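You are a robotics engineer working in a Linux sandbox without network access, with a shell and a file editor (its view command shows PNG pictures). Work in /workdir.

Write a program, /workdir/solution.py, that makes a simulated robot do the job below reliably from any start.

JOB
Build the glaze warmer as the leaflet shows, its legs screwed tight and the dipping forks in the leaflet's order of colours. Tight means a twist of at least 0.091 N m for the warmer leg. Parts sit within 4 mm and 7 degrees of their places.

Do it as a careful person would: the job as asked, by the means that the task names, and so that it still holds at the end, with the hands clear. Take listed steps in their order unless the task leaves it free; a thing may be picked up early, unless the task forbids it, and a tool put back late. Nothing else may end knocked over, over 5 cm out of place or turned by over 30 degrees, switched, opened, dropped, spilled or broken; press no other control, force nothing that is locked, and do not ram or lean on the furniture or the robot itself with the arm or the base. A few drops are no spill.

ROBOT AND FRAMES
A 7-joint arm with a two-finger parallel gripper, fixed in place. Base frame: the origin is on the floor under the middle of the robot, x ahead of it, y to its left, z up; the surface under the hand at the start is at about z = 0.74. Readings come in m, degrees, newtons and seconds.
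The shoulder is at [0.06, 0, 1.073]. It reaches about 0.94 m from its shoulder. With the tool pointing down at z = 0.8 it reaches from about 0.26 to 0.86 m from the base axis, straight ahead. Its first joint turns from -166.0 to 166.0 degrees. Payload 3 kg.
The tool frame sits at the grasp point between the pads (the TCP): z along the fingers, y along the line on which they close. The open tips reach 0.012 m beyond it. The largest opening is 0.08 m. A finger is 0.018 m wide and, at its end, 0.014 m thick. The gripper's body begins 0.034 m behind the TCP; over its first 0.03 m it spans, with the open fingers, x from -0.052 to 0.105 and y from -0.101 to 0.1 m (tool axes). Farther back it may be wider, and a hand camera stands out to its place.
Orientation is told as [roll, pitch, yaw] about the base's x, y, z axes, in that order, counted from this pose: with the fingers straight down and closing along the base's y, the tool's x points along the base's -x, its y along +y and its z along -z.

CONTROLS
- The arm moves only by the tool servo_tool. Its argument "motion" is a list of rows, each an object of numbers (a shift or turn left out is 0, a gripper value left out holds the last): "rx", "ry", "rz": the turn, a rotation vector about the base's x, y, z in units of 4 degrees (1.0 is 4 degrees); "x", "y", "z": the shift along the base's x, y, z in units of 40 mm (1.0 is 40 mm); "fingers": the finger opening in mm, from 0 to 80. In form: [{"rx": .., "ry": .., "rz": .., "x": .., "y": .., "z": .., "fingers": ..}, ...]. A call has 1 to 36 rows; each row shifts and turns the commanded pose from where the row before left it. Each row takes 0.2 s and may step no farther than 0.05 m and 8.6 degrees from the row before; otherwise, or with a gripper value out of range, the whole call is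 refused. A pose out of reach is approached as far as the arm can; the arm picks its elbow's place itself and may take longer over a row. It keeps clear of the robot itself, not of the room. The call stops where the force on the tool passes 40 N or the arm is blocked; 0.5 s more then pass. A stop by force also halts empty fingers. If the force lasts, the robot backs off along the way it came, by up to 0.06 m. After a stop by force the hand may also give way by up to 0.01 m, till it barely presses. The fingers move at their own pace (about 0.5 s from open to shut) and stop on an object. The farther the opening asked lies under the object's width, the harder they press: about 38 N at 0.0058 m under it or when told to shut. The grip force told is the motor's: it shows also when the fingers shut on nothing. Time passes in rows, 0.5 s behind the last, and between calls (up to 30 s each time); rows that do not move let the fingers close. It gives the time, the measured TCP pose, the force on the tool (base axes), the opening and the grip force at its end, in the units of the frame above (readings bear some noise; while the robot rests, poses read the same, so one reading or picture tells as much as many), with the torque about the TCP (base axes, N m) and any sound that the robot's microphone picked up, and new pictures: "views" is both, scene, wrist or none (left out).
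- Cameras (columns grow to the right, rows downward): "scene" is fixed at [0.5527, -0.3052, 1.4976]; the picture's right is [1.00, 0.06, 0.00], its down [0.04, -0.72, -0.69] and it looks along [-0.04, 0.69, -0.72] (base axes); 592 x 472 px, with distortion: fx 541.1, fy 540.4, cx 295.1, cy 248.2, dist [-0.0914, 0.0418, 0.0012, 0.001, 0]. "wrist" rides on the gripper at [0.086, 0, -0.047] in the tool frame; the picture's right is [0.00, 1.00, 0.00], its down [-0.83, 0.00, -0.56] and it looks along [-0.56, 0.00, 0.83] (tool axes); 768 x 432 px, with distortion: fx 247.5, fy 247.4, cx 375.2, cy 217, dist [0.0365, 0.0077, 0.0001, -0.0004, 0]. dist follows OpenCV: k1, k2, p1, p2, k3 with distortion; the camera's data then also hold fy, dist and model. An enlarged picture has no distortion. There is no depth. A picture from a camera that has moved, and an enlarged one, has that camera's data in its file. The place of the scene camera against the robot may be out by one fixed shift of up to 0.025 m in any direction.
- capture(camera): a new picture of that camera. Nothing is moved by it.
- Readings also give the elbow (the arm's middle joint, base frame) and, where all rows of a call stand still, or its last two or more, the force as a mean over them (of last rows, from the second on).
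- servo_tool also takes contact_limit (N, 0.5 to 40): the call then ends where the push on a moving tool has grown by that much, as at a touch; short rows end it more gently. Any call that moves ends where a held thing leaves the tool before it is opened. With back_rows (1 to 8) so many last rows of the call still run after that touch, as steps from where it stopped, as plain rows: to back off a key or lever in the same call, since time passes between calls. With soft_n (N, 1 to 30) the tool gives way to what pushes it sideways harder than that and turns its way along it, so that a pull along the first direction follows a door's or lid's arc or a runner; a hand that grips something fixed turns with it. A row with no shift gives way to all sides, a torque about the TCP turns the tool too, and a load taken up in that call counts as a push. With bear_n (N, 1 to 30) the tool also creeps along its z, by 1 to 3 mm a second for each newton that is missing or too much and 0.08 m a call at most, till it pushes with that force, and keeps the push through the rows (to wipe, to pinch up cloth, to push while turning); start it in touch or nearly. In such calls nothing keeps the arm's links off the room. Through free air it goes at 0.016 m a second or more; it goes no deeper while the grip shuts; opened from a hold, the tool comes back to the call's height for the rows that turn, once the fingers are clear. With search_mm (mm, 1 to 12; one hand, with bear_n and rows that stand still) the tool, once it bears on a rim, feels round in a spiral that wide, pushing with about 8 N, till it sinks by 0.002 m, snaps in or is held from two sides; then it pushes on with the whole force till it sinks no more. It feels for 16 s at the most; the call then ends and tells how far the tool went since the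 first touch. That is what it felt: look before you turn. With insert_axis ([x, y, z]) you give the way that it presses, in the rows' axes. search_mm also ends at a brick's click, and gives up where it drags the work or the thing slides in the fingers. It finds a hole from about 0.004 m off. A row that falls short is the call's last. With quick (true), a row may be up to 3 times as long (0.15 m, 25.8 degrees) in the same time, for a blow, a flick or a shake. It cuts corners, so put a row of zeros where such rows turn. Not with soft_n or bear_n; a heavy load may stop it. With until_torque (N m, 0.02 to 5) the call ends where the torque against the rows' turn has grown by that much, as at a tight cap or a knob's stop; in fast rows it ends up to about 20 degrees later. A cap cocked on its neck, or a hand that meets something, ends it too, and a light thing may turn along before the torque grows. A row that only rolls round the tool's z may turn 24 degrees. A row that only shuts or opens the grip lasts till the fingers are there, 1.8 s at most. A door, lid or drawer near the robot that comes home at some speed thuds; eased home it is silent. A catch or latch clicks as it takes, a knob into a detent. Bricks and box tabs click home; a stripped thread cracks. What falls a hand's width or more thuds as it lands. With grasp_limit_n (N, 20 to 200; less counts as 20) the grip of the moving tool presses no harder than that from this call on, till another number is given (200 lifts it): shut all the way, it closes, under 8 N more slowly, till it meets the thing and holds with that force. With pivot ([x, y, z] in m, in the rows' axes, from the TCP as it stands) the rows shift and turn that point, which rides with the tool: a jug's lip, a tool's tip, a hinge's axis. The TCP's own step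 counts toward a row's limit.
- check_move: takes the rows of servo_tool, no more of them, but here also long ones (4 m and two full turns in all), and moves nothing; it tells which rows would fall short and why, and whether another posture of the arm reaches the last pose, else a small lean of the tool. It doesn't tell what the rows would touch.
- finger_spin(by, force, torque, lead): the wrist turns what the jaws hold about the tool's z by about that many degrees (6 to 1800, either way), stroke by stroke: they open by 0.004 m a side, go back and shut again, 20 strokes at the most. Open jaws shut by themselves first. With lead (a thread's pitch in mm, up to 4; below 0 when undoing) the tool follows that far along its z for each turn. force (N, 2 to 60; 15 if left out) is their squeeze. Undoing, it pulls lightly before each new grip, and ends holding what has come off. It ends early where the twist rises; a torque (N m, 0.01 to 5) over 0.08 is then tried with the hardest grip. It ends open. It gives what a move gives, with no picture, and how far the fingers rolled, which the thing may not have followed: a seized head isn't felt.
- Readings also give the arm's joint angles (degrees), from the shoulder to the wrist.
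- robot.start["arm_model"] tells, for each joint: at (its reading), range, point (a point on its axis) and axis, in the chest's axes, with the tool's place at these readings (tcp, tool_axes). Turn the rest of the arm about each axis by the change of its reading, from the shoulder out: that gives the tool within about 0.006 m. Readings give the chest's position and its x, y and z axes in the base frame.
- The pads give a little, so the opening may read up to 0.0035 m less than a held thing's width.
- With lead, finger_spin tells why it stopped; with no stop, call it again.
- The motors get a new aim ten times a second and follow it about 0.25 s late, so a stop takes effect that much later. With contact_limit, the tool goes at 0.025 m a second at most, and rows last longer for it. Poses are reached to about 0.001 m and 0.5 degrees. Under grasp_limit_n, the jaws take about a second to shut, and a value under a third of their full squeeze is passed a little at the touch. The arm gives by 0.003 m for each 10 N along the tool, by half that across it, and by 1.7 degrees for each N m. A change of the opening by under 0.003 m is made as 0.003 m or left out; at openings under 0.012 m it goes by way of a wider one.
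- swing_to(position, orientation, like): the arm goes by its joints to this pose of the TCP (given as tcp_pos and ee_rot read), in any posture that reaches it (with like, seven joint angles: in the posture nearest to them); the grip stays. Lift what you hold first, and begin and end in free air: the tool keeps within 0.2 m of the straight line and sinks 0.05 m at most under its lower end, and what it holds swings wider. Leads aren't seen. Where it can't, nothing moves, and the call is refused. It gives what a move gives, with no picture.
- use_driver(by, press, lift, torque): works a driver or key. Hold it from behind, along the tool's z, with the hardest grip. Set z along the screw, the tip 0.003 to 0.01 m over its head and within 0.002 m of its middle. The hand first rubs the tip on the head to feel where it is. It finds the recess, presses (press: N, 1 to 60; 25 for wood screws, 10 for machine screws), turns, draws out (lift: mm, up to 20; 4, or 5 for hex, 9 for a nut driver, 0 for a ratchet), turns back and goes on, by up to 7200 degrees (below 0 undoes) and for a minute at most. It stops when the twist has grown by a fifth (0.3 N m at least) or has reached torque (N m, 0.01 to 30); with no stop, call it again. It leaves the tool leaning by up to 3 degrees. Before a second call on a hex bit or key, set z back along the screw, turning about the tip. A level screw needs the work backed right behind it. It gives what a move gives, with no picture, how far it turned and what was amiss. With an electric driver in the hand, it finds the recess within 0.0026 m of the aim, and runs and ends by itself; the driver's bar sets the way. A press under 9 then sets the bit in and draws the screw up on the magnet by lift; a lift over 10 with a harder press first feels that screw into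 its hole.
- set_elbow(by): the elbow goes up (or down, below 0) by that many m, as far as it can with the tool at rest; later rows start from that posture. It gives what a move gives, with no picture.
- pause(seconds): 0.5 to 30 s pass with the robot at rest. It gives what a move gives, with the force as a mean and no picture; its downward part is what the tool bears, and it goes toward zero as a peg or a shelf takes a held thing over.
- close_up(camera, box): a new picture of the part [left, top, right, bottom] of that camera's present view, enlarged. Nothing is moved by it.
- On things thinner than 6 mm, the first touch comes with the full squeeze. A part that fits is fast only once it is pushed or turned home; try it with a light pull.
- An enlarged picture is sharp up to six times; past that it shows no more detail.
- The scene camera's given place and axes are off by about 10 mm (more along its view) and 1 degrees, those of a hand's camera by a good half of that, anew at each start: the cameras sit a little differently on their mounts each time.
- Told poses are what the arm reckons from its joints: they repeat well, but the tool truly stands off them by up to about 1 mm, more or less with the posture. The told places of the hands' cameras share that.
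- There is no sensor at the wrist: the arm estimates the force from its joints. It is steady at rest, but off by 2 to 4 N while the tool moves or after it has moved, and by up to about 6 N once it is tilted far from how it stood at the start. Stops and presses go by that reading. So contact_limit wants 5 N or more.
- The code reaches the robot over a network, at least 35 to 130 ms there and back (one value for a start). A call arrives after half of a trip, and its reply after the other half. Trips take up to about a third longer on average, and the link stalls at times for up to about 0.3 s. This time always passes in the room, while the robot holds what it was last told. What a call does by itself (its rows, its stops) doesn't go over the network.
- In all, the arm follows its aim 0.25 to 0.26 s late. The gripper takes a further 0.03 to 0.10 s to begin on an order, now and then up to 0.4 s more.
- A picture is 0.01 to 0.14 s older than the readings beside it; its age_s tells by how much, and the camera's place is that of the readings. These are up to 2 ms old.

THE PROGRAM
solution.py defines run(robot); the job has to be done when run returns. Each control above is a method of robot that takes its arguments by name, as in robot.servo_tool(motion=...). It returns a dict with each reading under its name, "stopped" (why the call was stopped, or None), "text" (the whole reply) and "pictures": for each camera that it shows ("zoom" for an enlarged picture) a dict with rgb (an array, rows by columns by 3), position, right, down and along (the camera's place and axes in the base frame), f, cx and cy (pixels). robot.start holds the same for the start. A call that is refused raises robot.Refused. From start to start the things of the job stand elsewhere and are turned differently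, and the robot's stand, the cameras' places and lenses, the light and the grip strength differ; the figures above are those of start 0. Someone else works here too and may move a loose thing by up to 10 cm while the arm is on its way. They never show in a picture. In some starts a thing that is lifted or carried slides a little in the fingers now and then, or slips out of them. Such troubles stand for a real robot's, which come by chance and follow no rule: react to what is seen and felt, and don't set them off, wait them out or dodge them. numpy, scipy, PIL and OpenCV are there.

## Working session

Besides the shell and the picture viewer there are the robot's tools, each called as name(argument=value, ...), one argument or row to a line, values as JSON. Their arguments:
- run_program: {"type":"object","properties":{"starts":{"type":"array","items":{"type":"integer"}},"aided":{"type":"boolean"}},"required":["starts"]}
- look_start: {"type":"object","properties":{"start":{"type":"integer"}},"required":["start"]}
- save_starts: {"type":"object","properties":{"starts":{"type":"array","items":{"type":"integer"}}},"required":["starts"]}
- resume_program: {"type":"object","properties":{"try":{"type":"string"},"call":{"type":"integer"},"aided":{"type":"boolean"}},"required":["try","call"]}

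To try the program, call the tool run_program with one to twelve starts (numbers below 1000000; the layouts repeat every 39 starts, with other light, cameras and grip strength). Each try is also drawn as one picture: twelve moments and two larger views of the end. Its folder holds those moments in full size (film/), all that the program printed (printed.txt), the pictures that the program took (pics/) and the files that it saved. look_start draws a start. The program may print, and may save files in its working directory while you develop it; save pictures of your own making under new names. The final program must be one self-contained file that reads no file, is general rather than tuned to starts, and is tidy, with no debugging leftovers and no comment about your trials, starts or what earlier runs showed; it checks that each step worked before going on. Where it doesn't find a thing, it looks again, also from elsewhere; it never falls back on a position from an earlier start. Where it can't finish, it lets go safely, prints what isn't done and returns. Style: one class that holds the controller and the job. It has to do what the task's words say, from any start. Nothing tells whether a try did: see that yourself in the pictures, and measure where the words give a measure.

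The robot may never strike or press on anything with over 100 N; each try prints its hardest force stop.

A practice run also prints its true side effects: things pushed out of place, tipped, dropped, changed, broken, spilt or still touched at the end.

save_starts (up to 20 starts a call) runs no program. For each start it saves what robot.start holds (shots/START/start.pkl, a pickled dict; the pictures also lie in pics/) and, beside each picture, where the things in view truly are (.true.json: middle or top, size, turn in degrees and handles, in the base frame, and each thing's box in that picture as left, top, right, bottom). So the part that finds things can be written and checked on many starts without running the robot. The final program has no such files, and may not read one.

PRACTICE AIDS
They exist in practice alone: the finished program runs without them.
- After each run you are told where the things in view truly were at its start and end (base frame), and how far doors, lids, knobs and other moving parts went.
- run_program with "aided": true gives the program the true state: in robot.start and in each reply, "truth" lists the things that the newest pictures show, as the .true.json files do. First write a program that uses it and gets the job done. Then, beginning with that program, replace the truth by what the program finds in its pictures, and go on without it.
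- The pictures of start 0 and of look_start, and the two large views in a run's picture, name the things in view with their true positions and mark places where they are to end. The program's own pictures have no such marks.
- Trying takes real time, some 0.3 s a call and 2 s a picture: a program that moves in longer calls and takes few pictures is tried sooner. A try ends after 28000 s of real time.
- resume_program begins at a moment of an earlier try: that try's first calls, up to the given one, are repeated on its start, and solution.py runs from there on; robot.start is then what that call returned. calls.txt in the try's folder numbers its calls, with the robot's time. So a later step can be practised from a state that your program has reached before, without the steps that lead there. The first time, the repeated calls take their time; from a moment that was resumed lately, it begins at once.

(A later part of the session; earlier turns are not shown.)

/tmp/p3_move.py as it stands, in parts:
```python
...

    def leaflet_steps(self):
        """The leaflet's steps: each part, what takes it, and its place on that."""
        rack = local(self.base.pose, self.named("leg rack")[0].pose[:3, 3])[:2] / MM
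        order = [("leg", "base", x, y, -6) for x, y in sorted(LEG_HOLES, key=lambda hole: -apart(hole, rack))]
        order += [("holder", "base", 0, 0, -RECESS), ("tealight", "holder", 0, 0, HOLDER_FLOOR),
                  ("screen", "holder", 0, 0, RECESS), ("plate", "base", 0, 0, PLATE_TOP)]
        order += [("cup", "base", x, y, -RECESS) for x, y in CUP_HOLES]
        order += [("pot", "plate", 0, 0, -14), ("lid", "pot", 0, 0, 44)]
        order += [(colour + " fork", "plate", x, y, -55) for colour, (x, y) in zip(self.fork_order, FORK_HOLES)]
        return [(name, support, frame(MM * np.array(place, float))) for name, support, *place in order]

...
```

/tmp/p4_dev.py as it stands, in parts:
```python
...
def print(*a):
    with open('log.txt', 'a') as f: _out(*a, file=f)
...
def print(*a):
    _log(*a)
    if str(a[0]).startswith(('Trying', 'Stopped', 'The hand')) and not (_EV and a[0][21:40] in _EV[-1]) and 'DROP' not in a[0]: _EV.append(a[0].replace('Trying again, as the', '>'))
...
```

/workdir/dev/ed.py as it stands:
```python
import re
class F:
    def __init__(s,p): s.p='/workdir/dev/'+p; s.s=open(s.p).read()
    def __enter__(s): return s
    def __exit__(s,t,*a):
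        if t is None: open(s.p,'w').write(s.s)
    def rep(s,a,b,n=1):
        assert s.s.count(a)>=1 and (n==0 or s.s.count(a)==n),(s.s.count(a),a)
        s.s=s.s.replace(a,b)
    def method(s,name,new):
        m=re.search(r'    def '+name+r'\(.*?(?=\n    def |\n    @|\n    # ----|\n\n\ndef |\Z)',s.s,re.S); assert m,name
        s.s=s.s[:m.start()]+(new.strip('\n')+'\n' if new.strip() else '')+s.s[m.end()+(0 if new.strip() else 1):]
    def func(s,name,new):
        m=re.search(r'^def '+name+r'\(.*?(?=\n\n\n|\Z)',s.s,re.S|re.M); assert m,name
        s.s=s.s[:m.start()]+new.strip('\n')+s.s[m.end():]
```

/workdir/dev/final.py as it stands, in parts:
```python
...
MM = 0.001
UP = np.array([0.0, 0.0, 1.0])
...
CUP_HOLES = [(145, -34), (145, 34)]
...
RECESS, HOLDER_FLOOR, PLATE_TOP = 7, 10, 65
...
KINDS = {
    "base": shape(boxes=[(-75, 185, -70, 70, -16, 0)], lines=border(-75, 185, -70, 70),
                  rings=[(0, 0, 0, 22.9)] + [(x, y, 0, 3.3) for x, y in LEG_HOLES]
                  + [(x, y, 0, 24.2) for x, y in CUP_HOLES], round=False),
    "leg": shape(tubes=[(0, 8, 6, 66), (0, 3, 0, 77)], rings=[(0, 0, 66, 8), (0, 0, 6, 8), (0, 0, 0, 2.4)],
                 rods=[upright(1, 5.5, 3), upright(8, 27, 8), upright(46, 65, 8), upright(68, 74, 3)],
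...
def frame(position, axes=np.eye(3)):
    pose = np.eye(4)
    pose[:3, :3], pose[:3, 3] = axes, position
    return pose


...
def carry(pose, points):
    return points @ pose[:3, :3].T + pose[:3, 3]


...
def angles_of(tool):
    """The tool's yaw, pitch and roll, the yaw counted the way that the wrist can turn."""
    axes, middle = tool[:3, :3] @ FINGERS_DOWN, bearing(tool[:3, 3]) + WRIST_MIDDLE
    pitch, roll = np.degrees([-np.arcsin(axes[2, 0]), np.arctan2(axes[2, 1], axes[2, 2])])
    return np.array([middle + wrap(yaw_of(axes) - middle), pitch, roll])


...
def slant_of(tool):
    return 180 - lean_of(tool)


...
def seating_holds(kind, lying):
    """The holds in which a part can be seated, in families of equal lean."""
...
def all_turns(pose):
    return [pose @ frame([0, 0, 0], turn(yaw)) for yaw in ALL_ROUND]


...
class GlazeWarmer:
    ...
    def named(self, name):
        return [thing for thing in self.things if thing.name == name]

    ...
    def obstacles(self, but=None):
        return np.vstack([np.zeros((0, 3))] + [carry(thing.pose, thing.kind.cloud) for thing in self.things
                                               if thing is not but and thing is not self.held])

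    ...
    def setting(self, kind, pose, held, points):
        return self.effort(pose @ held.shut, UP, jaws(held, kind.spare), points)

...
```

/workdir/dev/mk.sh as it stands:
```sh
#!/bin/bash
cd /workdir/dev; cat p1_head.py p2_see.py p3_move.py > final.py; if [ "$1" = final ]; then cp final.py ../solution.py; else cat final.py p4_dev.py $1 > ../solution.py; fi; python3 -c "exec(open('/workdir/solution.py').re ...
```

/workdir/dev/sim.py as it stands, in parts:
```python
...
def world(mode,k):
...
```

```bash
cd /workdir/dev; cat > c1.py <<'E'
from sim import *
def rooms(i):
    g,_=world('true',i); out=[]
    base=g.base
    for t in g.things:
        if t.name in('holder','tealight','screen','leg'): t.pose=base.pose@frame([0,0,-.006])
        if t.name=='plate': t.pose=base.pose@frame([0,0,PLATE_TOP*MM])
    cups=g.named('cup'); kind=cups[0].kind
    for a,b in((0,1),(1,0)):
        res=[]
        for k,h in enumerate((a,b)):
            seat=base.pose@frame(MM*np.array([*CUP_HOLES[h],-RECESS],float))
            g.things=[t for t in g.things if t.name!='cup']+([cups[0]] if k else [])
            pts=g.obstacles()
            e=[(min(g.setting(kind,s,hs[0],pts) for s in all_turns(seat))+hs[0].odd,round(slant_of(hs[0].shut))) for hs in seating_holds(kind,False)]
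            res.append(min(e)); cups[0].pose=seat
        out.append(' '.join(f'{e:.0f}/{s}' for e,s in res))
    return i,out
with Pool(2) as p:
    for r in p.imap(rooms,range(39)): print(r)
E
timeout 560 python c1.py
```

```text
(0, ['3/5 13/10', '3/5 14/10'])
(1, ['3/5 14/10', '3/5 13/10'])
(2, ['3/5 13/10', '3/5 14/10'])
(3, ['3/5 13/10', '3/5 14/10'])
(4, ['3/5 13/10', '3/5 13/10'])
(5, ['3/5 24/5', '3/5 14/10'])
(6, ['3/5 13/10', '3/5 14/10'])
(7, ['3/5 13/10', '3/5 14/10'])
(8, ['3/5 13/10', '3/5 14/10'])
(9, ['3/5 14/10', '3/5 13/10'])
(10, ['3/5 13/10', '3/5 14/10'])
(11, ['3/5 13/10', '3/5 14/10'])
(12, ['3/5 13/10', '3/5 14/10'])
(13, ['3/5 13/10', '3/5 14/10'])
(14, ['3/5 13/10', '3/5 14/10'])
(15, ['3/5 13/10', '3/5 14/10'])
(16, ['3/5 13/10', '3/5 14/10'])
(17, ['3/5 13/10', '3/5 13/10'])
(18, ['3/5 13/10', '3/5 14/10'])
(19, ['3/5 13/10', '3/5 14/10'])
(20, ['3/5 13/10', '3/5 14/10'])
(21, ['3/5 13/10', '3/5 14/10'])
(22, ['3/5 13/10', '3/5 14/10'])
(23, ['3/5 13/10', '3/5 14/10'])
(24, ['3/5 13/10', '3/5 13/10'])
(25, ['3/5 13/10', '3/5 14/10'])
(26, ['3/5 13/10', '3/5 14/10'])
(27, ['3/5 13/10', '3/5 14/10'])
(28, ['3/5 13/10', '3/5 14/10'])
(29, ['3/5 13/10', '4/5 14/10'])
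(30, ['3/5 13/10', '3/5 14/10'])
(31, ['3/5 13/10', '3/5 14/10'])
(32, ['3/5 13/10', '3/5 14/10'])
(33, ['3/5 13/10', '3/5 14/10'])
(34, ['3/5 13/10', '3/5 14/10'])
(35, ['3/5 13/10', '3/5 14/10'])
(36, ['3/5 13/10', '3/5 14/10'])
(37, ['3/5 13/10', '3/5 14/10'])
(38, ['3/5 13/10', '3/5 14/10'])
```

```bash
cd /workdir/dev; cat > c2.py <<'E'
from sim import *
def rooms(a):
    dx,dy,dz=a
    g,_=world('true',5); out=[]
    base=g.base; base.pose=base.pose@frame([dx*MM,dy*MM,dz*MM])
    for t in g.things:
        if t.name in('holder','tealight','screen','leg'): t.pose=base.pose@frame([0,0,-.006])
        if t.name=='plate': t.pose=base.pose@frame([0,0,PLATE_TOP*MM])
    cups=g.named('cup'); kind=cups[0].kind
    g.things=[t for t in g.things if t.name!='cup']+[cups[0]]
    for a,b in((0,1),(1,0)):
        cups[0].pose=base.pose@frame(MM*np.array([*CUP_HOLES[a],-RECESS],float))
        seat=base.pose@frame(MM*np.array([*CUP_HOLES[b],-RECESS],float)); pts=g.obstacles()
        e=sorted((g.setting(kind,s,hs[0],pts)+hs[0].odd,round(slant_of(hs[0].shut)),hs[0].odd,round(angles_of(s@hs[0].shut)[0])) for hs in seating_holds(kind,False) for s in all_turns(seat))
        e=[x for x in e if x[0]<np.inf]
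        out.append((len(e),[(round(x[0]),)+x[1:] for x in e[:4]]))
    return (dx,dy,dz),out
with Pool(2) as p:
    for r in p.imap(rooms,[(0,0,0),(2,0,0),(4,0,0),(0,2,0),(0,-2,0),(0,-4,0),(0,0,-2),(3,-3,-1)]): print(r)
E
timeout 560 python c2.py; grep -n "" ../runs/040_start1019/calls.txt | awk '{print $1,$2,$4}' | sed -n 222,262p | tr '\n' ';'
```

```text
((0, 0, 0), [(14, [(24, 5, 0.0, 2), (26, 5, 0.0, 182), (38, 25, 12.0, 22), (40, 5, 18.0, 2)]), (15, [(14, 10, 0.0, 102), (18, 15, 0.0, 102), (20, 5, 0.0, 102), (31, 10, 18.0, 102)])])
((2, 0, 0), [(10, [(42, 20, 12.0, 22), (43, 25, 12.0, 22), (45, 20, 12.0, 202), (46, 30, 12.0, 22)]), (13, [(14, 10, 0.0, 102), (18, 15, 0.0, 102), (20, 5, 0.0, 102), (31, 10, 18.0, 102)])])
((4, 0, 0), [(0, []), (13, [(14, 10, 0.0, 102), (19, 15, 0.0, 102), (20, 5, 0.0, 102), (31, 10, 18.0, 102)])])
((0, 2, 0), [(32, [(22, 5, 0.0, 2), (24, 5, 0.0, 182), (28, 15, 0.0, 12), (31, 15, 0.0, 192)]), (16, [(14, 10, 0.0, 102), (18, 15, 0.0, 102), (20, 5, 0.0, 102), (31, 10, 18.0, 102)])])
((0, -2, 0), [(14, [(20, 5, 0.0, 2), (22, 5, 0.0, 182), (36, 5, 18.0, 2), (39, 5, 18.0, 182)]), (14, [(14, 10, 0.0, 102), (18, 15, 0.0, 102), (20, 5, 0.0, 102), (31, 10, 18.0, 102)])])
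((0, -4, 0), [(14, [(20, 5, 0.0, 2), (22, 5, 0.0, 182), (34, 5, 18.0, 2), (36, 5, 18.0, 182)]), (14, [(14, 10, 0.0, 102), (18, 15, 0.0, 102), (20, 5, 0.0, 102), (31, 10, 18.0, 102)])])
((0, 0, -2), [(14, [(24, 5, 0.0, 2), (27, 5, 0.0, 182), (38, 25, 12.0, 22), (40, 30, 12.0, 22)]), (13, [(14, 10, 0.0, 102), (18, 15, 0.0, 102), (20, 5, 0.0, 102), (31, 10, 18.0, 102)])])
((3, -3, -1), [(2, [(42, 5, 18.0, 2), (45, 5, 18.0, 182)]), (13, [(14, 10, 0.0, 102), (20, 5, 0.0, 102), (23, 15, 0.0, 102), (31, 10, 18.0, 102)])])
222:222 712.6 servo_tool;223:223 714.8 servo_tool;224:224 716.2 servo_tool;225:225 717.2 servo_tool;226:226 717.2 close_up;227:227 721.8 servo_tool;228:228 723.1 servo_tool;229:229 724.5 servo_tool;230:230 729.8 servo_tool;231:231 729.9 close_up;232:232 752.2 servo_tool;233:233 752.3 close_up;234:234 753.4 servo_tool;235:235 755.5 servo_tool;236:236 756.5 servo_tool;237:237 757.8 servo_tool;238:238 758.9 servo_tool;239:239 759.0 close_up;240:240 765.6 servo_tool;241:241 765.6 close_up;242:242 766.9 servo_tool;243:243 766.9 close_up;244:244 768.7 servo_tool;245:245 771.0 servo_tool;246:246 771.8 servo_tool;247:247 772.9 servo_tool;248:248 777.0 servo_tool;249:249 777.0 close_up;250:250 778.0 servo_tool;251:251 779.7 servo_tool;252:252 781.2 servo_tool;253:253 782.6 servo_tool;254:254 784.6 servo_tool;255:255 784.6 close_up;256:256 787.5 servo_tool;257:257 787.5 close_up;258:258 789.6 servo_tool;259:259 792.0 servo_tool;260:260 793.3 servo_tool;261:261 794.4 servo_tool;262:262 794.5 close_up;
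```

```bash
cd /workdir/dev; python - <<'E'
from ed import F
with F('p3_move.py') as f:
    f.rep('''    def leaflet_steps(self):
''','''    def cup_holes(self):
        """The cups' holes in the order that leaves the hand more room for the second cup."""
        def effort(holes):
            first, second = (self.base.pose @ frame(MM * np.array([x, y, -RECESS])) for x, y in holes)
            points = np.vstack([self.obstacles(), plate, carry(first, cup.cloud)])
            return min(held.odd + self.setting(cup, seat, held, points)
                       for held, *_ in seating_holds(cup, False) for seat in all_turns(second))

        cup, plate = KINDS["cup"], carry(self.base.pose, KINDS["plate"].cloud + PLATE_TOP * MM * UP)
        return min(CUP_HOLES, CUP_HOLES[::-1], key=effort)

    def leaflet_steps(self):
''')
    f.rep('order += [("cup", "base", x, y, -RECESS) for x, y in CUP_HOLES]','order += [("cup", "base", x, y, -RECESS) for x, y in self.cup_holes()]')
E
./mk.sh final; sed -i 's/    t0=time.time(); out=.ok.$/    t0=time.time(); out="ok"+str(g.cup_holes()[0][1])/; s/else 1 if t.name==.base. else 1.5/else 2 if t.name=="base" else 1.5/' sim2.py; grep -n "cup_holes\|else 2" sim2.py; timeout 250 python sim2.py 5 10; (python sim2.py all 3 > /tmp/sim2_all.txt 2>&1 &)
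```

```text
1658 ../solution.py
7:        s=6 if t.name=='leaflet' else 2 if t.name=="base" else 1.5
9:    t0=time.time(); out="ok"+str(g.cup_holes()[0][1])
5/0 ok34 31s ~cup:27+1/20p
5/1 ok34 31s ~cup:28+1/20p
5/2 ok34 23s ~cup:28+0/20p pot:10+9/15
5/3 ok34 25s ~cup:27+0/20p pot:9+9/15
5/4 ok34 23s ~cup:28+0/20p pot:10+9/15
5/5 ok34 21s ~cup:27+0/20p
5/6 ok34 27s ~cup:27+1/20p
5/7 ok34 23s ~cup:27+1/20p pot:9+9/15
5/8 ok34 21s ~cup:28+1/20p
5/9 ok34 22s ~cup:28+0/20p
```

```bash
sleep 570; cat /tmp/sim2_all.txt | wc -l
```

```text
89
```

```bash
sleep 240; wc -l /tmp/sim2_all.txt; grep -c FAIL /tmp/sim2_all.txt; awk '{print $2}' /tmp/sim2_all.txt | sort | uniq -c; awk 'NF>3' /tmp/sim2_all.txt | cut -c1-150
```

```text
117 /tmp/sim2_all.txt
0
    108 ok-34
      9 ok34
3/0 ok-34 10s pot:8+6/15
3/1 ok-34 8s pot:7+6/15
3/2 ok-34 8s pot:8+6/15
5/0 ok34 19s ~cup:27+1/20p
5/1 ok34 18s ~cup:28+1/20p
5/2 ok34 15s ~cup:28+0/20p pot:10+9/15
6/0 ok-34 6s pot:9+8/15
6/1 ok-34 6s pot:9+8/15
6/2 ok-34 5s pot:10+8/15
9/0 ok34 36s ~tealight:43+8/20 plate:20+2/0 ~pot:27+0/25p
9/1 ok34 33s ~tealight:46+8/20 ~pot:27+0/25p
9/2 ok34 32s ~tealight:42+8/20 ~pot:27+0/25p
11/0 ok-34 13s ~pot:29+0/25p
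11/1 ok-34 14s ~pot:29+0/25p
11/2 ok-34 13s ~pot:29+0/25p
12/0 ok-34 16s ~screen:10+6/15 pot:11+6/15
12/1 ok-34 8s screen:10+21/10 pot:11+6/15
12/2 ok-34 11s screen:10+21/10 plate:23+2/0 pot:11+7/15
13/0 ok-34 8s pot:10+7/15
13/1 ok-34 11s pot:8+7/15
13/2 ok-34 9s pot:9+6/15
19/0 ok-34 9s cup:15+7/15
19/1 ok-34 13s plate:20+2/0 cup:12+7/15
21/0 ok-34 50s ~cup:20+4/10 ~pot:25+0/20p
21/1 ok-34 32s ~cup:36+2/30p ~pot:25+0/20p
21/2 ok-34 51s ~cup:25+4/10 ~pot:25+0/20p
22/0 ok-34 9s plate:22+2/0 pot:8+7/15
22/1 ok-34 10s pot:8+7/15
22/2 ok-34 10s pot:8+7/15
23/0 ok-34 10s pot:26+9/20
23/1 ok-34 9s pot:26+9/20
23/2 ok-34 30s ~cup:22+0/0 pot:26+9/20
27/0 ok-34 29s ~tealight:15+6/15 ~pot:26+0/20p
27/1 ok-34 27s ~tealight:21+6/15 cup:3+22/5 ~pot:26+0/20p
27/2 ok-34 25s ~tealight:21+6/15 ~pot:26+0/20p
29/0 ok-34 15s ~pot:28+0/25p
29/1 ok-34 17s ~pot:27+0/25p
29/2 ok-34 16s ~pot:27+0/20p
30/0 ok-34 18s cup:12+7/15 ~cup:28+1/20p
30/1 ok-34 17s ~cup:27+1/20p
30/2 ok-34 17s ~cup:28+1/20p
31/1 ok-34 6s pot:13+7/15
32/0 ok-34 12s ~pot:22+0/10p
32/1 ok-34 12s ~pot:21+0/10p
32/2 ok-34 11s ~pot:22+0/10p
33/0 ok-34 11s screen:8+21/10 ~pot:22+0/15p
33/1 ok-34 12s screen:8+21/10 ~pot:22+0/15p
33/2 ok-34 11s screen:8+21/10 plate:20+2/0 ~pot:22+0/15p
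36/0 ok-34 16s ~pot:25+0/20p
36/1 ok-34 15s ~pot:26+0/15p
36/2 ok-34 18s ~pot:25+0/15p
37/0 ok-34 15s ~pot:32+0/20p
37/1 ok-34 17s ~pot:32+0/25p
37/2 ok-34 16s ~pot:32+0/20p
38/0 ok-34 14s ~pot:25+2/20p
38/1 ok-34 14s ~pot:28+5/25p
38/2 ok-34 14s ~pot:28+5/25p
```

```bash
cd /workdir; mkdir -p dev/bak10; cp dev/p?_*.py dev/final.py dev/bak10/; cmp solution.py dev/final.py && md5sum solution.py; awk 'length>120' solution.py | wc -l
```

```text
9124b326cc3505fa79d0a1b1c7fea0cd  solution.py
0
```

run_program(
  starts=[1024,1025,1026,1027,1028,1029,1030,1031,1032,1033,1058,1062],
)

```text
start 1024: the program ran to its end; ended at 921 s after 362 calls; force stops 0; side effects: none; picture: runs/041_start1024/film.png
truly, at the start (base frame, m): warmer base middle [0.493, 0.325, 0.758], turned -45.0 degrees; candle holder middle [0.377, 0.478, 0.759], turned -45.0 degrees; tealight middle [0.325, 0.513, 0.758], turned 132.0 degrees; wind screen middle [0.306, 0.675, 0.766], turned 58.0 degrees; top plate middle [0.415, 0.603, 0.766], turned -45.0 degrees; glaze pot middle [0.74, 0.284, 0.775], turned -76.0 degrees; glaze pot lid middle [0.617, 0.394, 0.765], turned -179.0 degrees; dip cup middle [0.796, 0.177, 0.767], turned -48.0 degrees; dip cup middle [0.762, 0.092, 0.767], turned -46.0 degrees; blue dipping fork middle [0.66, 0.078, 0.811], turned -45.0 degrees; green dipping fork middle [0.596, 0.142, 0.811], turned -45.0 degrees; yellow dipping fork middle [0.691, 0.046, 0.811], turned -45.0 degrees; pink dipping fork middle [0.628, 0.11, 0.811], turned -45.0 degrees; warmer leg middle [0.217, 0.526, 0.798], turned -45.0 degrees; warmer leg middle [0.248, 0.494, 0.798], turned -45.0 degrees; warmer leg middle [0.28, 0.462, 0.798], turned -45.0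 degrees
truly, at the end (base frame, m): warmer base middle [0.493, 0.323, 0.758], turned -45.0 degrees; top plate middle [0.468, 0.349, 0.829], turned -45.0 degrees; glaze pot middle [0.438, 0.381, 0.842], turned -45.0 degrees; glaze pot lid middle [0.455, 0.363, 0.877], turned 55.0 degrees; dip cup middle [0.532, 0.236, 0.776], turned -93.0 degrees; dip cup middle [0.581, 0.284, 0.776], turned -111.0 degrees; blue dipping fork middle [0.48, 0.277, 0.83], turned 0.0 degrees; green dipping fork middle [0.5, 0.297, 0.83], turned -11.0 degrees; yellow dipping fork middle [0.52, 0.317, 0.83], turned -10.0 degrees; pink dipping fork middle [0.54, 0.337, 0.83], turned -10.0 degrees; warmer leg middle [0.393, 0.362, 0.799], turned 18.0 degrees; warmer leg middle [0.454, 0.423, 0.799], turned -15.0 degrees; warmer leg middle [0.454, 0.301, 0.799], turned -21.0 degrees; warmer leg middle [0.515, 0.362, 0.799], turned -9.0 degrees; beech work board middle [0.532, 0.364, 0.745], turned -45.0 degrees; fork block middle [0.644, 0.094, 0.781], turned -45.0 degrees
The glaze warmer is built.

start 1025: the program ran to its end; ended at 949 s after 368 calls; force stops 0; side effects: none; picture: runs/041_start1025/film.png
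truly, at the start (base frame, m): warmer base middle [0.561, 0.381, 0.758], turned -46.0 degrees; candle holder middle [0.448, 0.536, 0.759], turned -46.0 degrees; tealight middle [0.359, 0.621, 0.758], turned 42.0 degrees; wind screen middle [0.304, 0.685, 0.766], turned -32.0 degrees; top plate middle [0.487, 0.661, 0.766], turned -46.0 degrees; glaze pot middle [0.915, 0.294, 0.775], turned 158.0 degrees; glaze pot lid middle [0.69, 0.456, 0.765], turned 33.0 degrees; dip cup middle [0.735, 0.257, 0.767], turned -46.0 degrees; dip cup middle [0.784, 0.196, 0.767], turned -11.0 degrees; blue dipping fork middle [0.724, 0.132, 0.811], turned -46.0 degrees; green dipping fork middle [0.662, 0.197, 0.811], turned -46.0 degrees; yellow dipping fork middle [0.755, 0.1, 0.811], turned -46.0 degrees; pink dipping fork middle [0.693, 0.164, 0.811], turned -46.0 degrees; warmer leg middle [0.288, 0.587, 0.798], turned -46.0 degrees; warmer leg middle [0.319, 0.554, 0.798], turned -46.0 degrees; warmer leg middle [0.35, 0.522, 0.798], turned -46.0 degrees
truly, at the end (base frame, m): warmer base middle [0.56, 0.38, 0.758], turned -46.0 degrees; top plate middle [0.534, 0.406, 0.829], turned -46.0 degrees; glaze pot middle [0.502, 0.437, 0.842], turned -45.0 degrees; glaze pot lid middle [0.52, 0.42, 0.877], turned 7.0 degrees; dip cup middle [0.599, 0.293, 0.776], turned 158.0 degrees; dip cup middle [0.648, 0.34, 0.776], turned -36.0 degrees; blue dipping fork middle [0.545, 0.334, 0.83], turned 7.0 degrees; green dipping fork middle [0.565, 0.354, 0.83], turned -3.0 degrees; yellow dipping fork middle [0.585, 0.373, 0.83], turned -21.0 degrees; pink dipping fork middle [0.605, 0.393, 0.83], turned -11.0 degrees; warmer leg middle [0.46, 0.42, 0.799], turned 13.0 degrees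; warmer leg middle [0.522, 0.48, 0.799], turned -16.0 degrees; warmer leg middle [0.52, 0.359, 0.799], turned -23.0 degrees; warmer leg middle [0.582, 0.419, 0.799], turned -23.0 degrees; beech work board middle [0.601, 0.419, 0.745], turned -46.0 degrees; fork block middle [0.708, 0.148, 0.781], turned -46.0 degrees
The glaze warmer is built.

start 1026: the program ran to its end; ended at 1029 s after 424 calls; force stops 0; side effects: none; picture: runs/041_start1026/film.png
truly, at the start (base frame, m): warmer base middle [0.499, 0.456, 0.758], turned -45.0 degrees; candle holder middle [0.246, 0.727, 0.759], turned 83.0 degrees; tealight middle [0.343, 0.622, 0.758], turned 123.0 degrees; wind screen middle [0.284, 0.797, 0.766], turned -47.0 degrees; top plate middle [0.419, 0.734, 0.766], turned -45.0 degrees; glaze pot middle [0.775, 0.423, 0.775], turned -62.0 degrees; glaze pot lid middle [0.59, 0.591, 0.765], turned 29.0 degrees; dip cup middle [0.675, 0.336, 0.767], turned -45.0 degrees; dip cup middle [0.757, 0.238, 0.767], turned 71.0 degrees; blue dipping fork middle [0.666, 0.21, 0.811], turned -45.0 degrees; green dipping fork middle [0.603, 0.274, 0.811], turned -45.0 degrees; yellow dipping fork middle [0.698, 0.179, 0.811], turned -45.0 degrees; pink dipping fork middle [0.635, 0.242, 0.811], turned -45.0 degrees; warmer leg middle [0.221, 0.656, 0.798], turned -45.0 degrees; warmer leg middle [0.253, 0.624, 0.798], turned -45.0 degrees; warmer leg middle [0.285, 0.592, 0.798], turned -45.0 degrees
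truly, at the end (base frame, m): warmer base middle [0.497, 0.455, 0.758], turned -45.0 degrees; top plate middle [0.471, 0.48, 0.829], turned -45.0 degrees; glaze pot middle [0.44, 0.512, 0.842], turned -44.0 degrees; glaze pot lid middle [0.458, 0.494, 0.877], turned -10.0 degrees; dip cup middle [0.538, 0.368, 0.776], turned -131.0 degrees; dip cup middle [0.585, 0.416, 0.776], turned -3.0 degrees; blue dipping fork middle [0.483, 0.407, 0.83], turned 0.0 degrees; green dipping fork middle [0.502, 0.427, 0.83], turned 0.0 degrees; yellow dipping fork middle [0.523, 0.447, 0.83], turned -21.0 degrees; pink dipping fork middle [0.543, 0.466, 0.83], turned -21.0 degrees; warmer leg middle [0.397, 0.493, 0.799], turned 10.0 degrees; warmer leg middle [0.459, 0.433, 0.799], turned -14.0 degrees; warmer leg middle [0.519, 0.494, 0.799], turned -27.0 degrees; beech work board middle [0.538, 0.495, 0.745], turned -45.0 degrees; fork block middle [0.651, 0.226, 0.781], turned -45.0 degrees; leg block middle [0.269, 0.608, 0.758], turned -45.0 degrees
Trying again, as the holder is not where it was.
Trying again, as the tealight slipped out of the fingers.
Trying again, as the cup slipped out of the fingers.
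The glaze warmer is built.

start 1027: the program ran to its end; ended at 1032 s after 409 calls; force stops 0; side effects: none; picture: runs/041_start1027/film.png
truly, at the start (base frame, m): warmer base middle [0.492, 0.388, 0.758], turned -44.0 degrees; candle holder middle [0.33, 0.747, 0.759], turned 146.0 degrees; tealight middle [0.321, 0.573, 0.758], turned -118.0 degrees; wind screen middle [0.26, 0.651, 0.766], turned -44.0 degrees; top plate middle [0.41, 0.665, 0.766], turned -44.0 degrees; glaze pot middle [0.826, 0.279, 0.775], turned -31.0 degrees; glaze pot lid middle [0.623, 0.492, 0.765], turned -128.0 degrees; dip cup middle [0.67, 0.27, 0.767], turned -44.0 degrees; dip cup middle [0.741, 0.2, 0.767], turned -44.0 degrees; blue dipping fork middle [0.662, 0.144, 0.811], turned -44.0 degrees; green dipping fork middle [0.598, 0.207, 0.811], turned -44.0 degrees; yellow dipping fork middle [0.694, 0.113, 0.811], turned -44.0 degrees; pink dipping fork middle [0.63, 0.176, 0.811], turned -44.0 degrees; warmer leg middle [0.213, 0.585, 0.798], turned -44.0 degrees; warmer leg middle [0.245, 0.554, 0.798], turned -44.0 degrees; warmer leg middle [0.277, 0.522, 0.798], turned -44.0 degrees
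truly, at the end (base frame, m): warmer base middle [0.492, 0.386, 0.758], turned -44.0 degrees; top plate middle [0.467, 0.411, 0.829], turned -45.0 degrees; glaze pot middle [0.435, 0.441, 0.842], turned -44.0 degrees; glaze pot lid middle [0.453, 0.422, 0.877], turned -93.0 degrees; dip cup middle [0.534, 0.3, 0.776], turned -129.0 degrees; dip cup middle [0.581, 0.347, 0.776], turned -58.0 degrees; blue dipping fork middle [0.478, 0.339, 0.83], turned 1.0 degrees; green dipping fork middle [0.498, 0.359, 0.83], turned -9.0 degrees; yellow dipping fork middle [0.517, 0.379, 0.83], turned -18.0 degrees; pink dipping fork middle [0.537, 0.399, 0.83], turned -17.0 degrees; warmer leg middle [0.452, 0.486, 0.799], turned 176.0 degrees; warmer leg middle [0.454, 0.364, 0.799], turned -30.0 degrees; warmer leg middle [0.514, 0.426, 0.799], turned -31.0 degrees; beech work board middle [0.531, 0.427, 0.745], turned -44.0 degrees; fork block middle [0.646, 0.162, 0.781], turned -44.0 degrees; warmer leaflet middle [0.766, 0.604, 0.873], turned -52.0 degrees
Trying again, as the leg slipped out of the fingers.
The glaze warmer is built.

start 1028: the program ran to its end; ended at 939 s after 363 calls; force stops 0; side effects: none; picture: runs/041_start1028/film.png
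truly, at the start (base frame, m): warmer base middle [0.499, 0.315, 0.758], turned -45.0 degrees; candle holder middle [0.339, 0.519, 0.759], turned 121.0 degrees; tealight middle [0.166, 0.54, 0.758], turned -44.0 degrees; wind screen middle [0.287, 0.666, 0.766], turned 71.0 degrees; top plate middle [0.419, 0.593, 0.766], turned -45.0 degrees; glaze pot middle [0.82, 0.241, 0.775], turned -131.0 degrees; glaze pot lid middle [0.561, 0.45, 0.765], turned 130.0 degrees; dip cup middle [0.675, 0.194, 0.767], turned -45.0 degrees; dip cup middle [0.797, 0.087, 0.767], turned 37.0 degrees; blue dipping fork middle [0.666, 0.069, 0.811], turned -45.0 degrees; green dipping fork middle [0.603, 0.133, 0.811], turned -45.0 degrees; yellow dipping fork middle [0.698, 0.037, 0.811], turned -45.0 degrees; pink dipping fork middle [0.635, 0.101, 0.811], turned -45.0 degrees; warmer leg middle [0.221, 0.514, 0.798], turned -45.0 degrees; warmer leg middle [0.253, 0.483, 0.798], turned -45.0 degrees; warmer leg middle [0.285, 0.451, 0.798], turned -45.0 degrees
truly, at the end (base frame, m): warmer base middle [0.498, 0.314, 0.758], turned -45.0 degrees; wind screen middle [0.46, 0.352, 0.782], turned 46.0 degrees; top plate middle [0.474, 0.339, 0.829], turned -45.0 degrees; glaze pot middle [0.442, 0.37, 0.842], turned -44.0 degrees; glaze pot lid middle [0.462, 0.352, 0.877], turned -34.0 degrees; dip cup middle [0.538, 0.227, 0.776], turned 160.0 degrees; dip cup middle [0.585, 0.275, 0.776], turned 62.0 degrees; blue dipping fork middle [0.486, 0.268, 0.83], turned 0.0 degrees; green dipping fork middle [0.505, 0.288, 0.83], turned -10.0 degrees; yellow dipping fork middle [0.525, 0.307, 0.83], turned -10.0 degrees; pink dipping fork middle [0.545, 0.327, 0.83], turned -9.0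 degrees; warmer leg middle [0.398, 0.353, 0.799], turned 18.0 degrees; warmer leg middle [0.459, 0.414, 0.799], turned -27.0 degrees; warmer leg middle [0.459, 0.292, 0.799], turned -38.0 degrees; warmer leg middle [0.52, 0.353, 0.799], turned -38.0 degrees; beech work board middle [0.538, 0.353, 0.745], turned -45.0 degrees
Trying again, as the holder is not where it was.
The glaze warmer is built.

start 1029: the program ran to its end; ended at 893 s after 358 calls; force stops 0; side effects: none; picture: runs/041_start1029/film.png
truly, at the start (base frame, m): warmer base middle [0.387, 0.348, 0.758], turned -46.0 degrees; candle holder middle [0.227, 0.699, 0.759], turned 136.0 degrees; tealight middle [0.283, 0.476, 0.758], turned 136.0 degrees; wind screen middle [0.137, 0.637, 0.766], turned 152.0 degrees; top plate middle [0.31, 0.627, 0.766], turned -46.0 degrees; glaze pot middle [0.772, 0.216, 0.775], turned 132.0 degrees; glaze pot lid middle [0.515, 0.423, 0.765], turned 150.0 degrees; dip cup middle [0.567, 0.243, 0.767], turned 49.0 degrees; dip cup middle [0.658, 0.127, 0.767], turned -68.0 degrees; blue dipping fork middle [0.553, 0.101, 0.811], turned -46.0 degrees; green dipping fork middle [0.49, 0.165, 0.811], turned -46.0 degrees; yellow dipping fork middle [0.585, 0.069, 0.811], turned -46.0 degrees; pink dipping fork middle [0.522, 0.133, 0.811], turned -46.0 degrees; warmer leg middle [0.112, 0.55, 0.798], turned -46.0 degrees; warmer leg middle [0.143, 0.518, 0.798], turned -46.0 degrees; warmer leg middle [0.175, 0.486, 0.798], turned -46.0 degrees
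truly, at the end (base frame, m): warmer base middle [0.384, 0.346, 0.758], turned -45.0 degrees; wind screen middle [0.345, 0.385, 0.782], turned 117.0 degrees; top plate middle [0.358, 0.371, 0.829], turned -46.0 degrees; glaze pot middle [0.328, 0.403, 0.842], turned -46.0 degrees; glaze pot lid middle [0.345, 0.384, 0.877], turned 133.0 degrees; dip cup middle [0.424, 0.258, 0.776], turned -26.0 degrees; dip cup middle [0.472, 0.307, 0.776], turned -62.0 degrees; blue dipping fork middle [0.369, 0.299, 0.83], turned -1.0 degrees; green dipping fork middle [0.389, 0.318, 0.83], turned -1.0 degrees; yellow dipping fork middle [0.41, 0.338, 0.83], turned -11.0 degrees; pink dipping fork middle [0.429, 0.357, 0.83], turned -21.0 degrees; warmer leg middle [0.284, 0.384, 0.799], turned -12.0 degrees; warmer leg middle [0.345, 0.445, 0.799], turned -3.0 degrees; warmer leg middle [0.346, 0.324, 0.799], turned -9.0 degrees; warmer leg middle [0.406, 0.385, 0.799], turned -10.0 degrees; beech work board middle [0.427, 0.387, 0.745], turned -46.0 degrees
The glaze warmer is built.

start 1030: the program ran to its end; ended at 952 s after 375 calls; force stops 0; side effects: none; picture: runs/041_start1030/film.png
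truly, at the start (base frame, m): warmer base middle [0.428, 0.385, 0.758], turned -45.0 degrees; candle holder middle [0.301, 0.529, 0.759], turned -127.0 degrees; tealight middle [0.228, 0.725, 0.758], turned 171.0 degrees; wind screen middle [0.198, 0.651, 0.766], turned -45.0 degrees; top plate middle [0.348, 0.663, 0.766], turned -45.0 degrees; glaze pot middle [0.746, 0.242, 0.775], turned 132.0 degrees; glaze pot lid middle [0.451, 0.54, 0.765], turned 135.0 degrees; dip cup middle [0.675, 0.346, 0.767], turned 68.0 degrees; dip cup middle [0.608, 0.294, 0.767], turned 152.0 degrees; blue dipping fork middle [0.596, 0.14, 0.811], turned -45.0 degrees; green dipping fork middle [0.532, 0.203, 0.811], turned -45.0 degrees; yellow dipping fork middle [0.628, 0.108, 0.811], turned -45.0 degrees; pink dipping fork middle [0.564, 0.171, 0.811], turned -45.0 degrees; warmer leg middle [0.15, 0.585, 0.798], turned -45.0 degrees; warmer leg middle [0.182, 0.553, 0.798], turned -45.0 degrees; warmer leg middle [0.214, 0.521, 0.798], turned -45.0 degrees
truly, at the end (base frame, m): warmer base middle [0.427, 0.384, 0.758], turned -45.0 degrees; wind screen middle [0.386, 0.423, 0.782], turned -80.0 degrees; top plate middle [0.4, 0.409, 0.829], turned -45.0 degrees; glaze pot middle [0.368, 0.441, 0.842], turned -45.0 degrees; glaze pot lid middle [0.387, 0.422, 0.877], turned -19.0 degrees; dip cup middle [0.514, 0.345, 0.776], turned 4.0 degrees; dip cup middle [0.466, 0.297, 0.776], turned 66.0 degrees; blue dipping fork middle [0.412, 0.337, 0.83], turned 0.0 degrees; green dipping fork middle [0.431, 0.357, 0.83], turned 0.0 degrees; yellow dipping fork middle [0.451, 0.377, 0.83], turned -1.0 degrees; pink dipping fork middle [0.472, 0.397, 0.83], turned -21.0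 degrees; warmer leg middle [0.327, 0.423, 0.799], turned 12.0 degrees; warmer leg middle [0.388, 0.484, 0.799], turned -5.0 degrees; warmer leg middle [0.388, 0.362, 0.799], turned -11.0 degrees; warmer leg middle [0.449, 0.423, 0.799], turned -14.0 degrees; beech work board middle [0.467, 0.424, 0.745], turned -45.0 degrees
Trying again, as the yellow fork slipped out of the fingers.
The glaze warmer is built.

start 1031: the program ran to its end; ended at 916 s after 357 calls; force stops 0; side effects: none; picture: runs/041_start1031/film.png
truly, at the start (base frame, m): warmer base middle [0.381, 0.423, 0.758], turned -44.0 degrees; candle holder middle [0.261, 0.573, 0.759], turned -44.0 degrees; tealight middle [0.226, 0.623, 0.758], turned 118.0 degrees; wind screen middle [0.123, 0.71, 0.766], turned -147.0 degrees; top plate middle [0.295, 0.7, 0.766], turned -44.0 degrees; glaze pot middle [0.731, 0.327, 0.775], turned 143.0 degrees; glaze pot lid middle [0.436, 0.571, 0.765], turned -146.0 degrees; dip cup middle [0.587, 0.301, 0.767], turned 73.0 degrees; dip cup middle [0.69, 0.191, 0.767], turned 21.0 degrees; blue dipping fork middle [0.553, 0.181, 0.811], turned -44.0 degrees; green dipping fork middle [0.488, 0.243, 0.811], turned -44.0 degrees; yellow dipping fork middle [0.585, 0.149, 0.811], turned -44.0 degrees; pink dipping fork middle [0.521, 0.212, 0.811], turned -44.0 degrees; warmer leg middle [0.099, 0.618, 0.798], turned -44.0 degrees; warmer leg middle [0.132, 0.587, 0.798], turned -44.0 degrees; warmer leg middle [0.164, 0.555, 0.798], turned -44.0 degrees
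truly, at the end (base frame, m): warmer base middle [0.38, 0.423, 0.758], turned -44.0 degrees; top plate middle [0.353, 0.447, 0.829], turned -44.0 degrees; glaze pot middle [0.321, 0.479, 0.842], turned -44.0 degrees; glaze pot lid middle [0.339, 0.461, 0.877], turned 69.0 degrees; dip cup middle [0.421, 0.336, 0.776], turned 9.0 degrees; dip cup middle [0.468, 0.385, 0.776], turned 18.0 degrees; blue dipping fork middle [0.366, 0.375, 0.83], turned 11.0 degrees; green dipping fork middle [0.386, 0.395, 0.83], turned 1.0 degrees; yellow dipping fork middle [0.405, 0.415, 0.83], turned -18.0 degrees; pink dipping fork middle [0.424, 0.436, 0.83], turned -18.0 degrees; warmer leg middle [0.279, 0.459, 0.799], turned 15.0 degrees; warmer leg middle [0.339, 0.521, 0.799], turned -12.0 degrees; warmer leg middle [0.341, 0.4, 0.799], turned -19.0 degrees; warmer leg middle [0.401, 0.462, 0.799], turned -21.0 degrees; beech work board middle [0.419, 0.463, 0.745], turned -44.0 degrees; fork block middle [0.537, 0.196, 0.781], turned -44.0 degrees
The glaze warmer is built.

start 1032: the program ran to its end; ended at 921 s after 367 calls; force stops 0; side effects: none; picture: runs/041_start1032/film.png
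truly, at the start (base frame, m): warmer base middle [0.454, 0.336, 0.758], turned -46.0 degrees; candle holder middle [0.34, 0.512, 0.759], turned -169.0 degrees; tealight middle [0.29, 0.708, 0.758], turned 150.0 degrees; wind screen middle [0.26, 0.568, 0.766], turned -69.0 degrees; top plate middle [0.38, 0.616, 0.766], turned -46.0 degrees; glaze pot middle [0.826, 0.223, 0.775], turned -66.0 degrees; glaze pot lid middle [0.571, 0.422, 0.765], turned 167.0 degrees; dip cup middle [0.667, 0.178, 0.767], turned -44.0 degrees; dip cup middle [0.724, 0.118, 0.767], turned 99.0 degrees; blue dipping fork middle [0.616, 0.087, 0.811], turned -46.0 degrees; green dipping fork middle [0.554, 0.152, 0.811], turned -46.0 degrees; yellow dipping fork middle [0.647, 0.054, 0.811], turned -46.0 degrees; pink dipping fork middle [0.585, 0.119, 0.811], turned -46.0 degrees; warmer leg middle [0.181, 0.542, 0.798], turned -46.0 degrees; warmer leg middle [0.212, 0.51, 0.798], turned -46.0 degrees; warmer leg middle [0.243, 0.477, 0.798], turned -46.0 degrees
truly, at the end (base frame, m): warmer base middle [0.453, 0.334, 0.758], turned -46.0 degrees; wind screen middle [0.415, 0.373, 0.782], turned -95.0 degrees; top plate middle [0.427, 0.359, 0.829], turned -46.0 degrees; glaze pot middle [0.397, 0.391, 0.842], turned -46.0 degrees; glaze pot lid middle [0.415, 0.374, 0.877], turned 31.0 degrees; dip cup middle [0.49, 0.246, 0.776], turned -90.0 degrees; dip cup middle [0.54, 0.293, 0.776], turned 103.0 degrees; blue dipping fork middle [0.438, 0.287, 0.83], turned 7.0 degrees; green dipping fork middle [0.458, 0.307, 0.83], turned -3.0 degrees; yellow dipping fork middle [0.478, 0.326, 0.83], turned -23.0 degrees; pink dipping fork middle [0.499, 0.345, 0.83], turned -12.0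 degrees; warmer leg middle [0.354, 0.375, 0.799], turned 6.0 degrees; warmer leg middle [0.415, 0.435, 0.799], turned -12.0 degrees; warmer leg middle [0.414, 0.313, 0.799], turned -17.0 degrees; warmer leg middle [0.475, 0.373, 0.799], turned -16.0 degrees; beech work board middle [0.494, 0.374, 0.745], turned -46.0 degrees
Trying again, as the holder is not where it was.
The glaze warmer is built.

start 1033: the program ran to its end; ended at 968 s after 370 calls; force stops 0; side effects: none; picture: runs/041_start1033/film.png
truly, at the start (base frame, m): warmer base middle [0.499, 0.385, 0.758], turned -45.0 degrees; candle holder middle [0.382, 0.537, 0.759], turned -45.0 degrees; tealight middle [0.327, 0.593, 0.758], turned -45.0 degrees; wind screen middle [0.297, 0.747, 0.766], turned -107.0 degrees; top plate middle [0.419, 0.663, 0.766], turned -45.0 degrees; glaze pot middle [0.775, 0.322, 0.775], turned 94.0 degrees; glaze pot lid middle [0.614, 0.461, 0.765], turned -16.0 degrees; dip cup middle [0.642, 0.257, 0.767], turned 145.0 degrees; dip cup middle [0.746, 0.194, 0.767], turned -45.0 degrees; blue dipping fork middle [0.666, 0.14, 0.811], turned -45.0 degrees; green dipping fork middle [0.603, 0.203, 0.811], turned -45.0 degrees; yellow dipping fork middle [0.698, 0.108, 0.811], turned -45.0 degrees; pink dipping fork middle [0.635, 0.171, 0.811], turned -45.0 degrees; warmer leg middle [0.221, 0.585, 0.798], turned -45.0 degrees; warmer leg middle [0.253, 0.553, 0.798], turned -45.0 degrees; warmer leg middle [0.285, 0.521, 0.798], turned -45.0 degrees
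truly, at the end (base frame, m): warmer base middle [0.499, 0.385, 0.758], turned -45.0 degrees; top plate middle [0.473, 0.41, 0.829], turned -46.0 degrees; glaze pot middle [0.442, 0.442, 0.842], turned -46.0 degrees; glaze pot lid middle [0.459, 0.425, 0.877], turned 173.0 degrees; dip cup middle [0.538, 0.297, 0.776], turned 90.0 degrees; dip cup middle [0.586, 0.346, 0.776], turned -60.0 degrees; blue dipping fork middle [0.484, 0.338, 0.83], turned -1.0 degrees; green dipping fork middle [0.505, 0.358, 0.83], turned -11.0 degrees; yellow dipping fork middle [0.524, 0.378, 0.83], turned -9.0 degrees; pink dipping fork middle [0.545, 0.397, 0.83], turned -21.0 degrees; warmer leg middle [0.4, 0.424, 0.799], turned 22.0 degrees; warmer leg middle [0.46, 0.363, 0.799], turned -16.0 degrees; warmer leg middle [0.521, 0.424, 0.799], turned -16.0 degrees; beech work board middle [0.538, 0.424, 0.745], turned -45.0 degrees; fork block middle [0.65, 0.156, 0.781], turned -45.0 degrees; leg block middle [0.269, 0.537, 0.758], turned -45.0 degrees
Trying again, as the lid is not where it was.
The glaze warmer is built.

start 1058: the program ran to its end; ended at 953 s after 378 calls; force stops 0; side effects: none; picture: runs/041_start1058/film.png
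truly, at the start (base frame, m): warmer base middle [0.465, 0.403, 0.758], turned -38.0 degrees; candle holder middle [0.376, 0.6, 0.759], turned -43.0 degrees; tealight middle [0.319, 0.653, 0.758], turned -43.0 degrees; wind screen middle [0.244, 0.737, 0.766], turned -103.0 degrees; top plate middle [0.409, 0.727, 0.766], turned -43.0 degrees; glaze pot middle [0.77, 0.434, 0.775], turned 132.0 degrees; glaze pot lid middle [0.578, 0.537, 0.765], turned 98.0 degrees; dip cup middle [0.741, 0.313, 0.767], turned -172.0 degrees; dip cup middle [0.857, 0.34, 0.767], turned -134.0 degrees; blue dipping fork middle [0.672, 0.211, 0.811], turned -43.0 degrees; green dipping fork middle [0.607, 0.272, 0.811], turned -43.0 degrees; yellow dipping fork middle [0.705, 0.18, 0.811], turned -43.0 degrees; pink dipping fork middle [0.639, 0.241, 0.811], turned -43.0 degrees; warmer leg middle [0.214, 0.643, 0.798], turned -43.0 degrees; warmer leg middle [0.246, 0.612, 0.798], turned -43.0 degrees; warmer leg middle [0.279, 0.581, 0.798], turned -43.0 degrees
truly, at the end (base frame, m): warmer base middle [0.464, 0.401, 0.758], turned -38.0 degrees; top plate middle [0.435, 0.423, 0.829], turned -39.0 degrees; glaze pot middle [0.401, 0.45, 0.842], turned -36.0 degrees; glaze pot lid middle [0.421, 0.435, 0.877], turned 102.0 degrees; dip cup middle [0.556, 0.372, 0.776], turned 149.0 degrees; dip cup middle [0.514, 0.318, 0.776], turned 9.0 degrees; blue dipping fork middle [0.456, 0.353, 0.83], turned 7.0 degrees; green dipping fork middle [0.473, 0.375, 0.83], turned -2.0 degrees; yellow dipping fork middle [0.49, 0.396, 0.83], turned -22.0 degrees; pink dipping fork middle [0.507, 0.419, 0.83], turned -11.0 degrees; warmer leg middle [0.414, 0.495, 0.799], turned 11.0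 degrees; warmer leg middle [0.361, 0.428, 0.799], turned -17.0 degrees; warmer leg middle [0.481, 0.442, 0.799], turned -27.0 degrees; warmer leg middle [0.428, 0.375, 0.799], turned -39.0 degrees; beech work board middle [0.535, 0.491, 0.745], turned -43.0 degrees; fork block middle [0.656, 0.226, 0.781], turned -43.0 degrees
The glaze warmer is built.

start 1062: the program ran to its end; ended at 1155 s after 445 calls; force stops 0; side effects: none; picture: runs/041_start1062/film.png
truly, at the start (base frame, m): warmer base middle [0.472, 0.415, 0.758], turned 135.0 degrees; candle holder middle [0.257, 0.753, 0.759], turned -45.0 degrees; tealight middle [0.32, 0.803, 0.758], turned 130.0 degrees; wind screen middle [0.308, 0.684, 0.766], turned -12.0 degrees; top plate middle [0.421, 0.739, 0.766], turned -47.0 degrees; glaze pot middle [0.822, 0.351, 0.775], turned 36.0 degrees; glaze pot lid middle [0.59, 0.583, 0.765], turned 140.0 degrees; dip cup middle [0.675, 0.326, 0.767], turned -47.0 degrees; dip cup middle [0.734, 0.261, 0.767], turned -47.0 degrees; blue dipping fork middle [0.653, 0.208, 0.811], turned -47.0 degrees; green dipping fork middle [0.591, 0.274, 0.811], turned -47.0 degrees; yellow dipping fork middle [0.684, 0.176, 0.811], turned -47.0 degrees; pink dipping fork middle [0.622, 0.241, 0.811], turned -47.0 degrees; warmer leg middle [0.221, 0.667, 0.798], turned -47.0 degrees; warmer leg middle [0.252, 0.634, 0.798], turned -47.0 degrees; warmer leg middle [0.283, 0.601, 0.798], turned -47.0 degrees
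truly, at the end (base frame, m): warmer base middle [0.472, 0.413, 0.758], turned 135.0 degrees; top plate middle [0.497, 0.388, 0.829], turned 135.0 degrees; glaze pot middle [0.528, 0.357, 0.842], turned 135.0 degrees; glaze pot lid middle [0.51, 0.375, 0.877], turned 135.0 degrees; dip cup middle [0.385, 0.453, 0.776], turned 68.0 degrees; dip cup middle [0.433, 0.501, 0.776], turned 38.0 degrees; blue dipping fork middle [0.485, 0.46, 0.83], turned 7.0 degrees; green dipping fork middle [0.465, 0.44, 0.83], turned 18.0 degrees; yellow dipping fork middle [0.445, 0.42, 0.83], turned -23.0 degrees; pink dipping fork middle [0.426, 0.401, 0.83], turned -22.0 degrees; warmer leg middle [0.45, 0.375, 0.799], turned -3.0 degrees; warmer leg middle [0.511, 0.435, 0.799], turned -18.0 degrees; warmer leg middle [0.511, 0.314, 0.799], turned -105.0 degrees; warmer leg middle [0.572, 0.374, 0.799], turned -63.0 degrees; beech work board middle [0.533, 0.497, 0.745], turned -47.0 degrees; fork block middle [0.638, 0.225, 0.781], turned -47.0 degrees
The glaze warmer is built.
```

```bash
cd /workdir; python dev/hid.py 041 '{"1024":[0.455,0.363],"1025":[0.52,0.42],"1026":[0.458,0.494],"1027":[0.453,0.422],"1028":[0.46,0.352],"1029":[0.345,0.384],"1030":[0.387,0.422],"1031":[0.339,0.461],"1032":[0.415,0.374],"1033":[0.459,0.425],"1058":[0.421,0.435],"1062":[0.51,0.375]}'
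python - <<'E'
import numpy as np
# base x,y,yaw | plate x,y,yaw | pot x,y,yaw | lid | cups | blue green yellow pink   (mm, from the true end places)
D={1024:"493 323 -45 468 349 -45 438 381 -45 455 363 532 236 581 284 480 277 500 297 520 317 540 337",
1025:"560 380 -46 534 406 -46 502 437 -45 520 420 599 293 648 340 545 334 565 354 585 373 605 393",
1026:"497 455 -45 471 480 -45 440 512 -44 458 494 538 368 585 416 483 407 502 427 523 447 543 466",
1027:"492 386 -44 467 411 -45 435 441 -44 453 422 534 300 581 347 478 339 498 359 517 379 537 399",
1028:"498 314 -45 474 339 -45 442 370 -44 462 352 538 227 585 275 486 268 505 288 525 307 545 327",
1029:"384 346 -45 358 371 -46 328 403 -46 345 384 424 258 472 307 369 299 389 318 410 338 429 357",
1030:"427 384 -45 400 409 -45 368 441 -45 387 422 466 297 514 345 412 337 431 357 451 377 472 397",
1031:"380 423 -44 353 447 -44 321 479 -44 339 461 421 336 468 385 366 375 386 395 405 415 424 436",
1032:"453 334 -46 427 359 -46 397 391 -46 415 374 490 246 540 293 438 287 458 307 478 326 499 345",
1033:"499 385 -45 473 410 -46 442 442 -46 459 425 538 297 586 346 484 338 505 358 524 378 545 397",
1058:"464 401 -38 435 423 -39 401 450 -36 421 435 514 318 556 372 456 353 473 375 490 396 507 419",
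1062:"472 413 135 497 388 135 528 357 135 510 375 433 501 385 453 485 460 465 440 445 420 426 401"}
W=np.array([(19,0),(-25.5,0),(0,0),(145,-34),(145,34),(78,-42),(78,-14),(78,14),(78,42)])-[55,0]
for s,t in D.items():
    v=np.array(t.split(),float); a=np.radians(v[2]); R=np.array([[np.cos(a),-np.sin(a)],[np.sin(a),np.cos(a)]])
    P=np.vstack([v[3:5],v[6:8],v[9:].reshape(-1,2)])
    print(s,'worst mm %.1f'%np.linalg.norm((P-v[:2])@R-W,axis=1).max(),'plate/pot deg',v[5]-v[2],v[8]-v[2])
E
md5sum solution.py runs/041_start1024/solution.py
```

```text
1024 worst mm 2.2 plate/pot deg 0.0 0.0
1025 worst mm 2.3 plate/pot deg 0.0 1.0
1026 worst mm 2.4 plate/pot deg 0.0 1.0
1027 worst mm 2.3 plate/pot deg -1.0 0.0
1028 worst mm 3.0 plate/pot deg 0.0 1.0
1029 worst mm 2.6 plate/pot deg -1.0 -1.0
1030 worst mm 2.5 plate/pot deg 0.0 0.0
1031 worst mm 2.4 plate/pot deg 0.0 0.0
1032 worst mm 1.6 plate/pot deg 0.0 0.0
1033 worst mm 1.9 plate/pot deg -1.0 -1.0
1058 worst mm 2.0 plate/pot deg -1.0 2.0
1062 worst mm 1.4 plate/pot deg 0.0 0.0
9124b326cc3505fa79d0a1b1c7fea0cd  solution.py
9124b326cc3505fa79d0a1b1c7fea0cd  runs/041_start1024/solution.py
```

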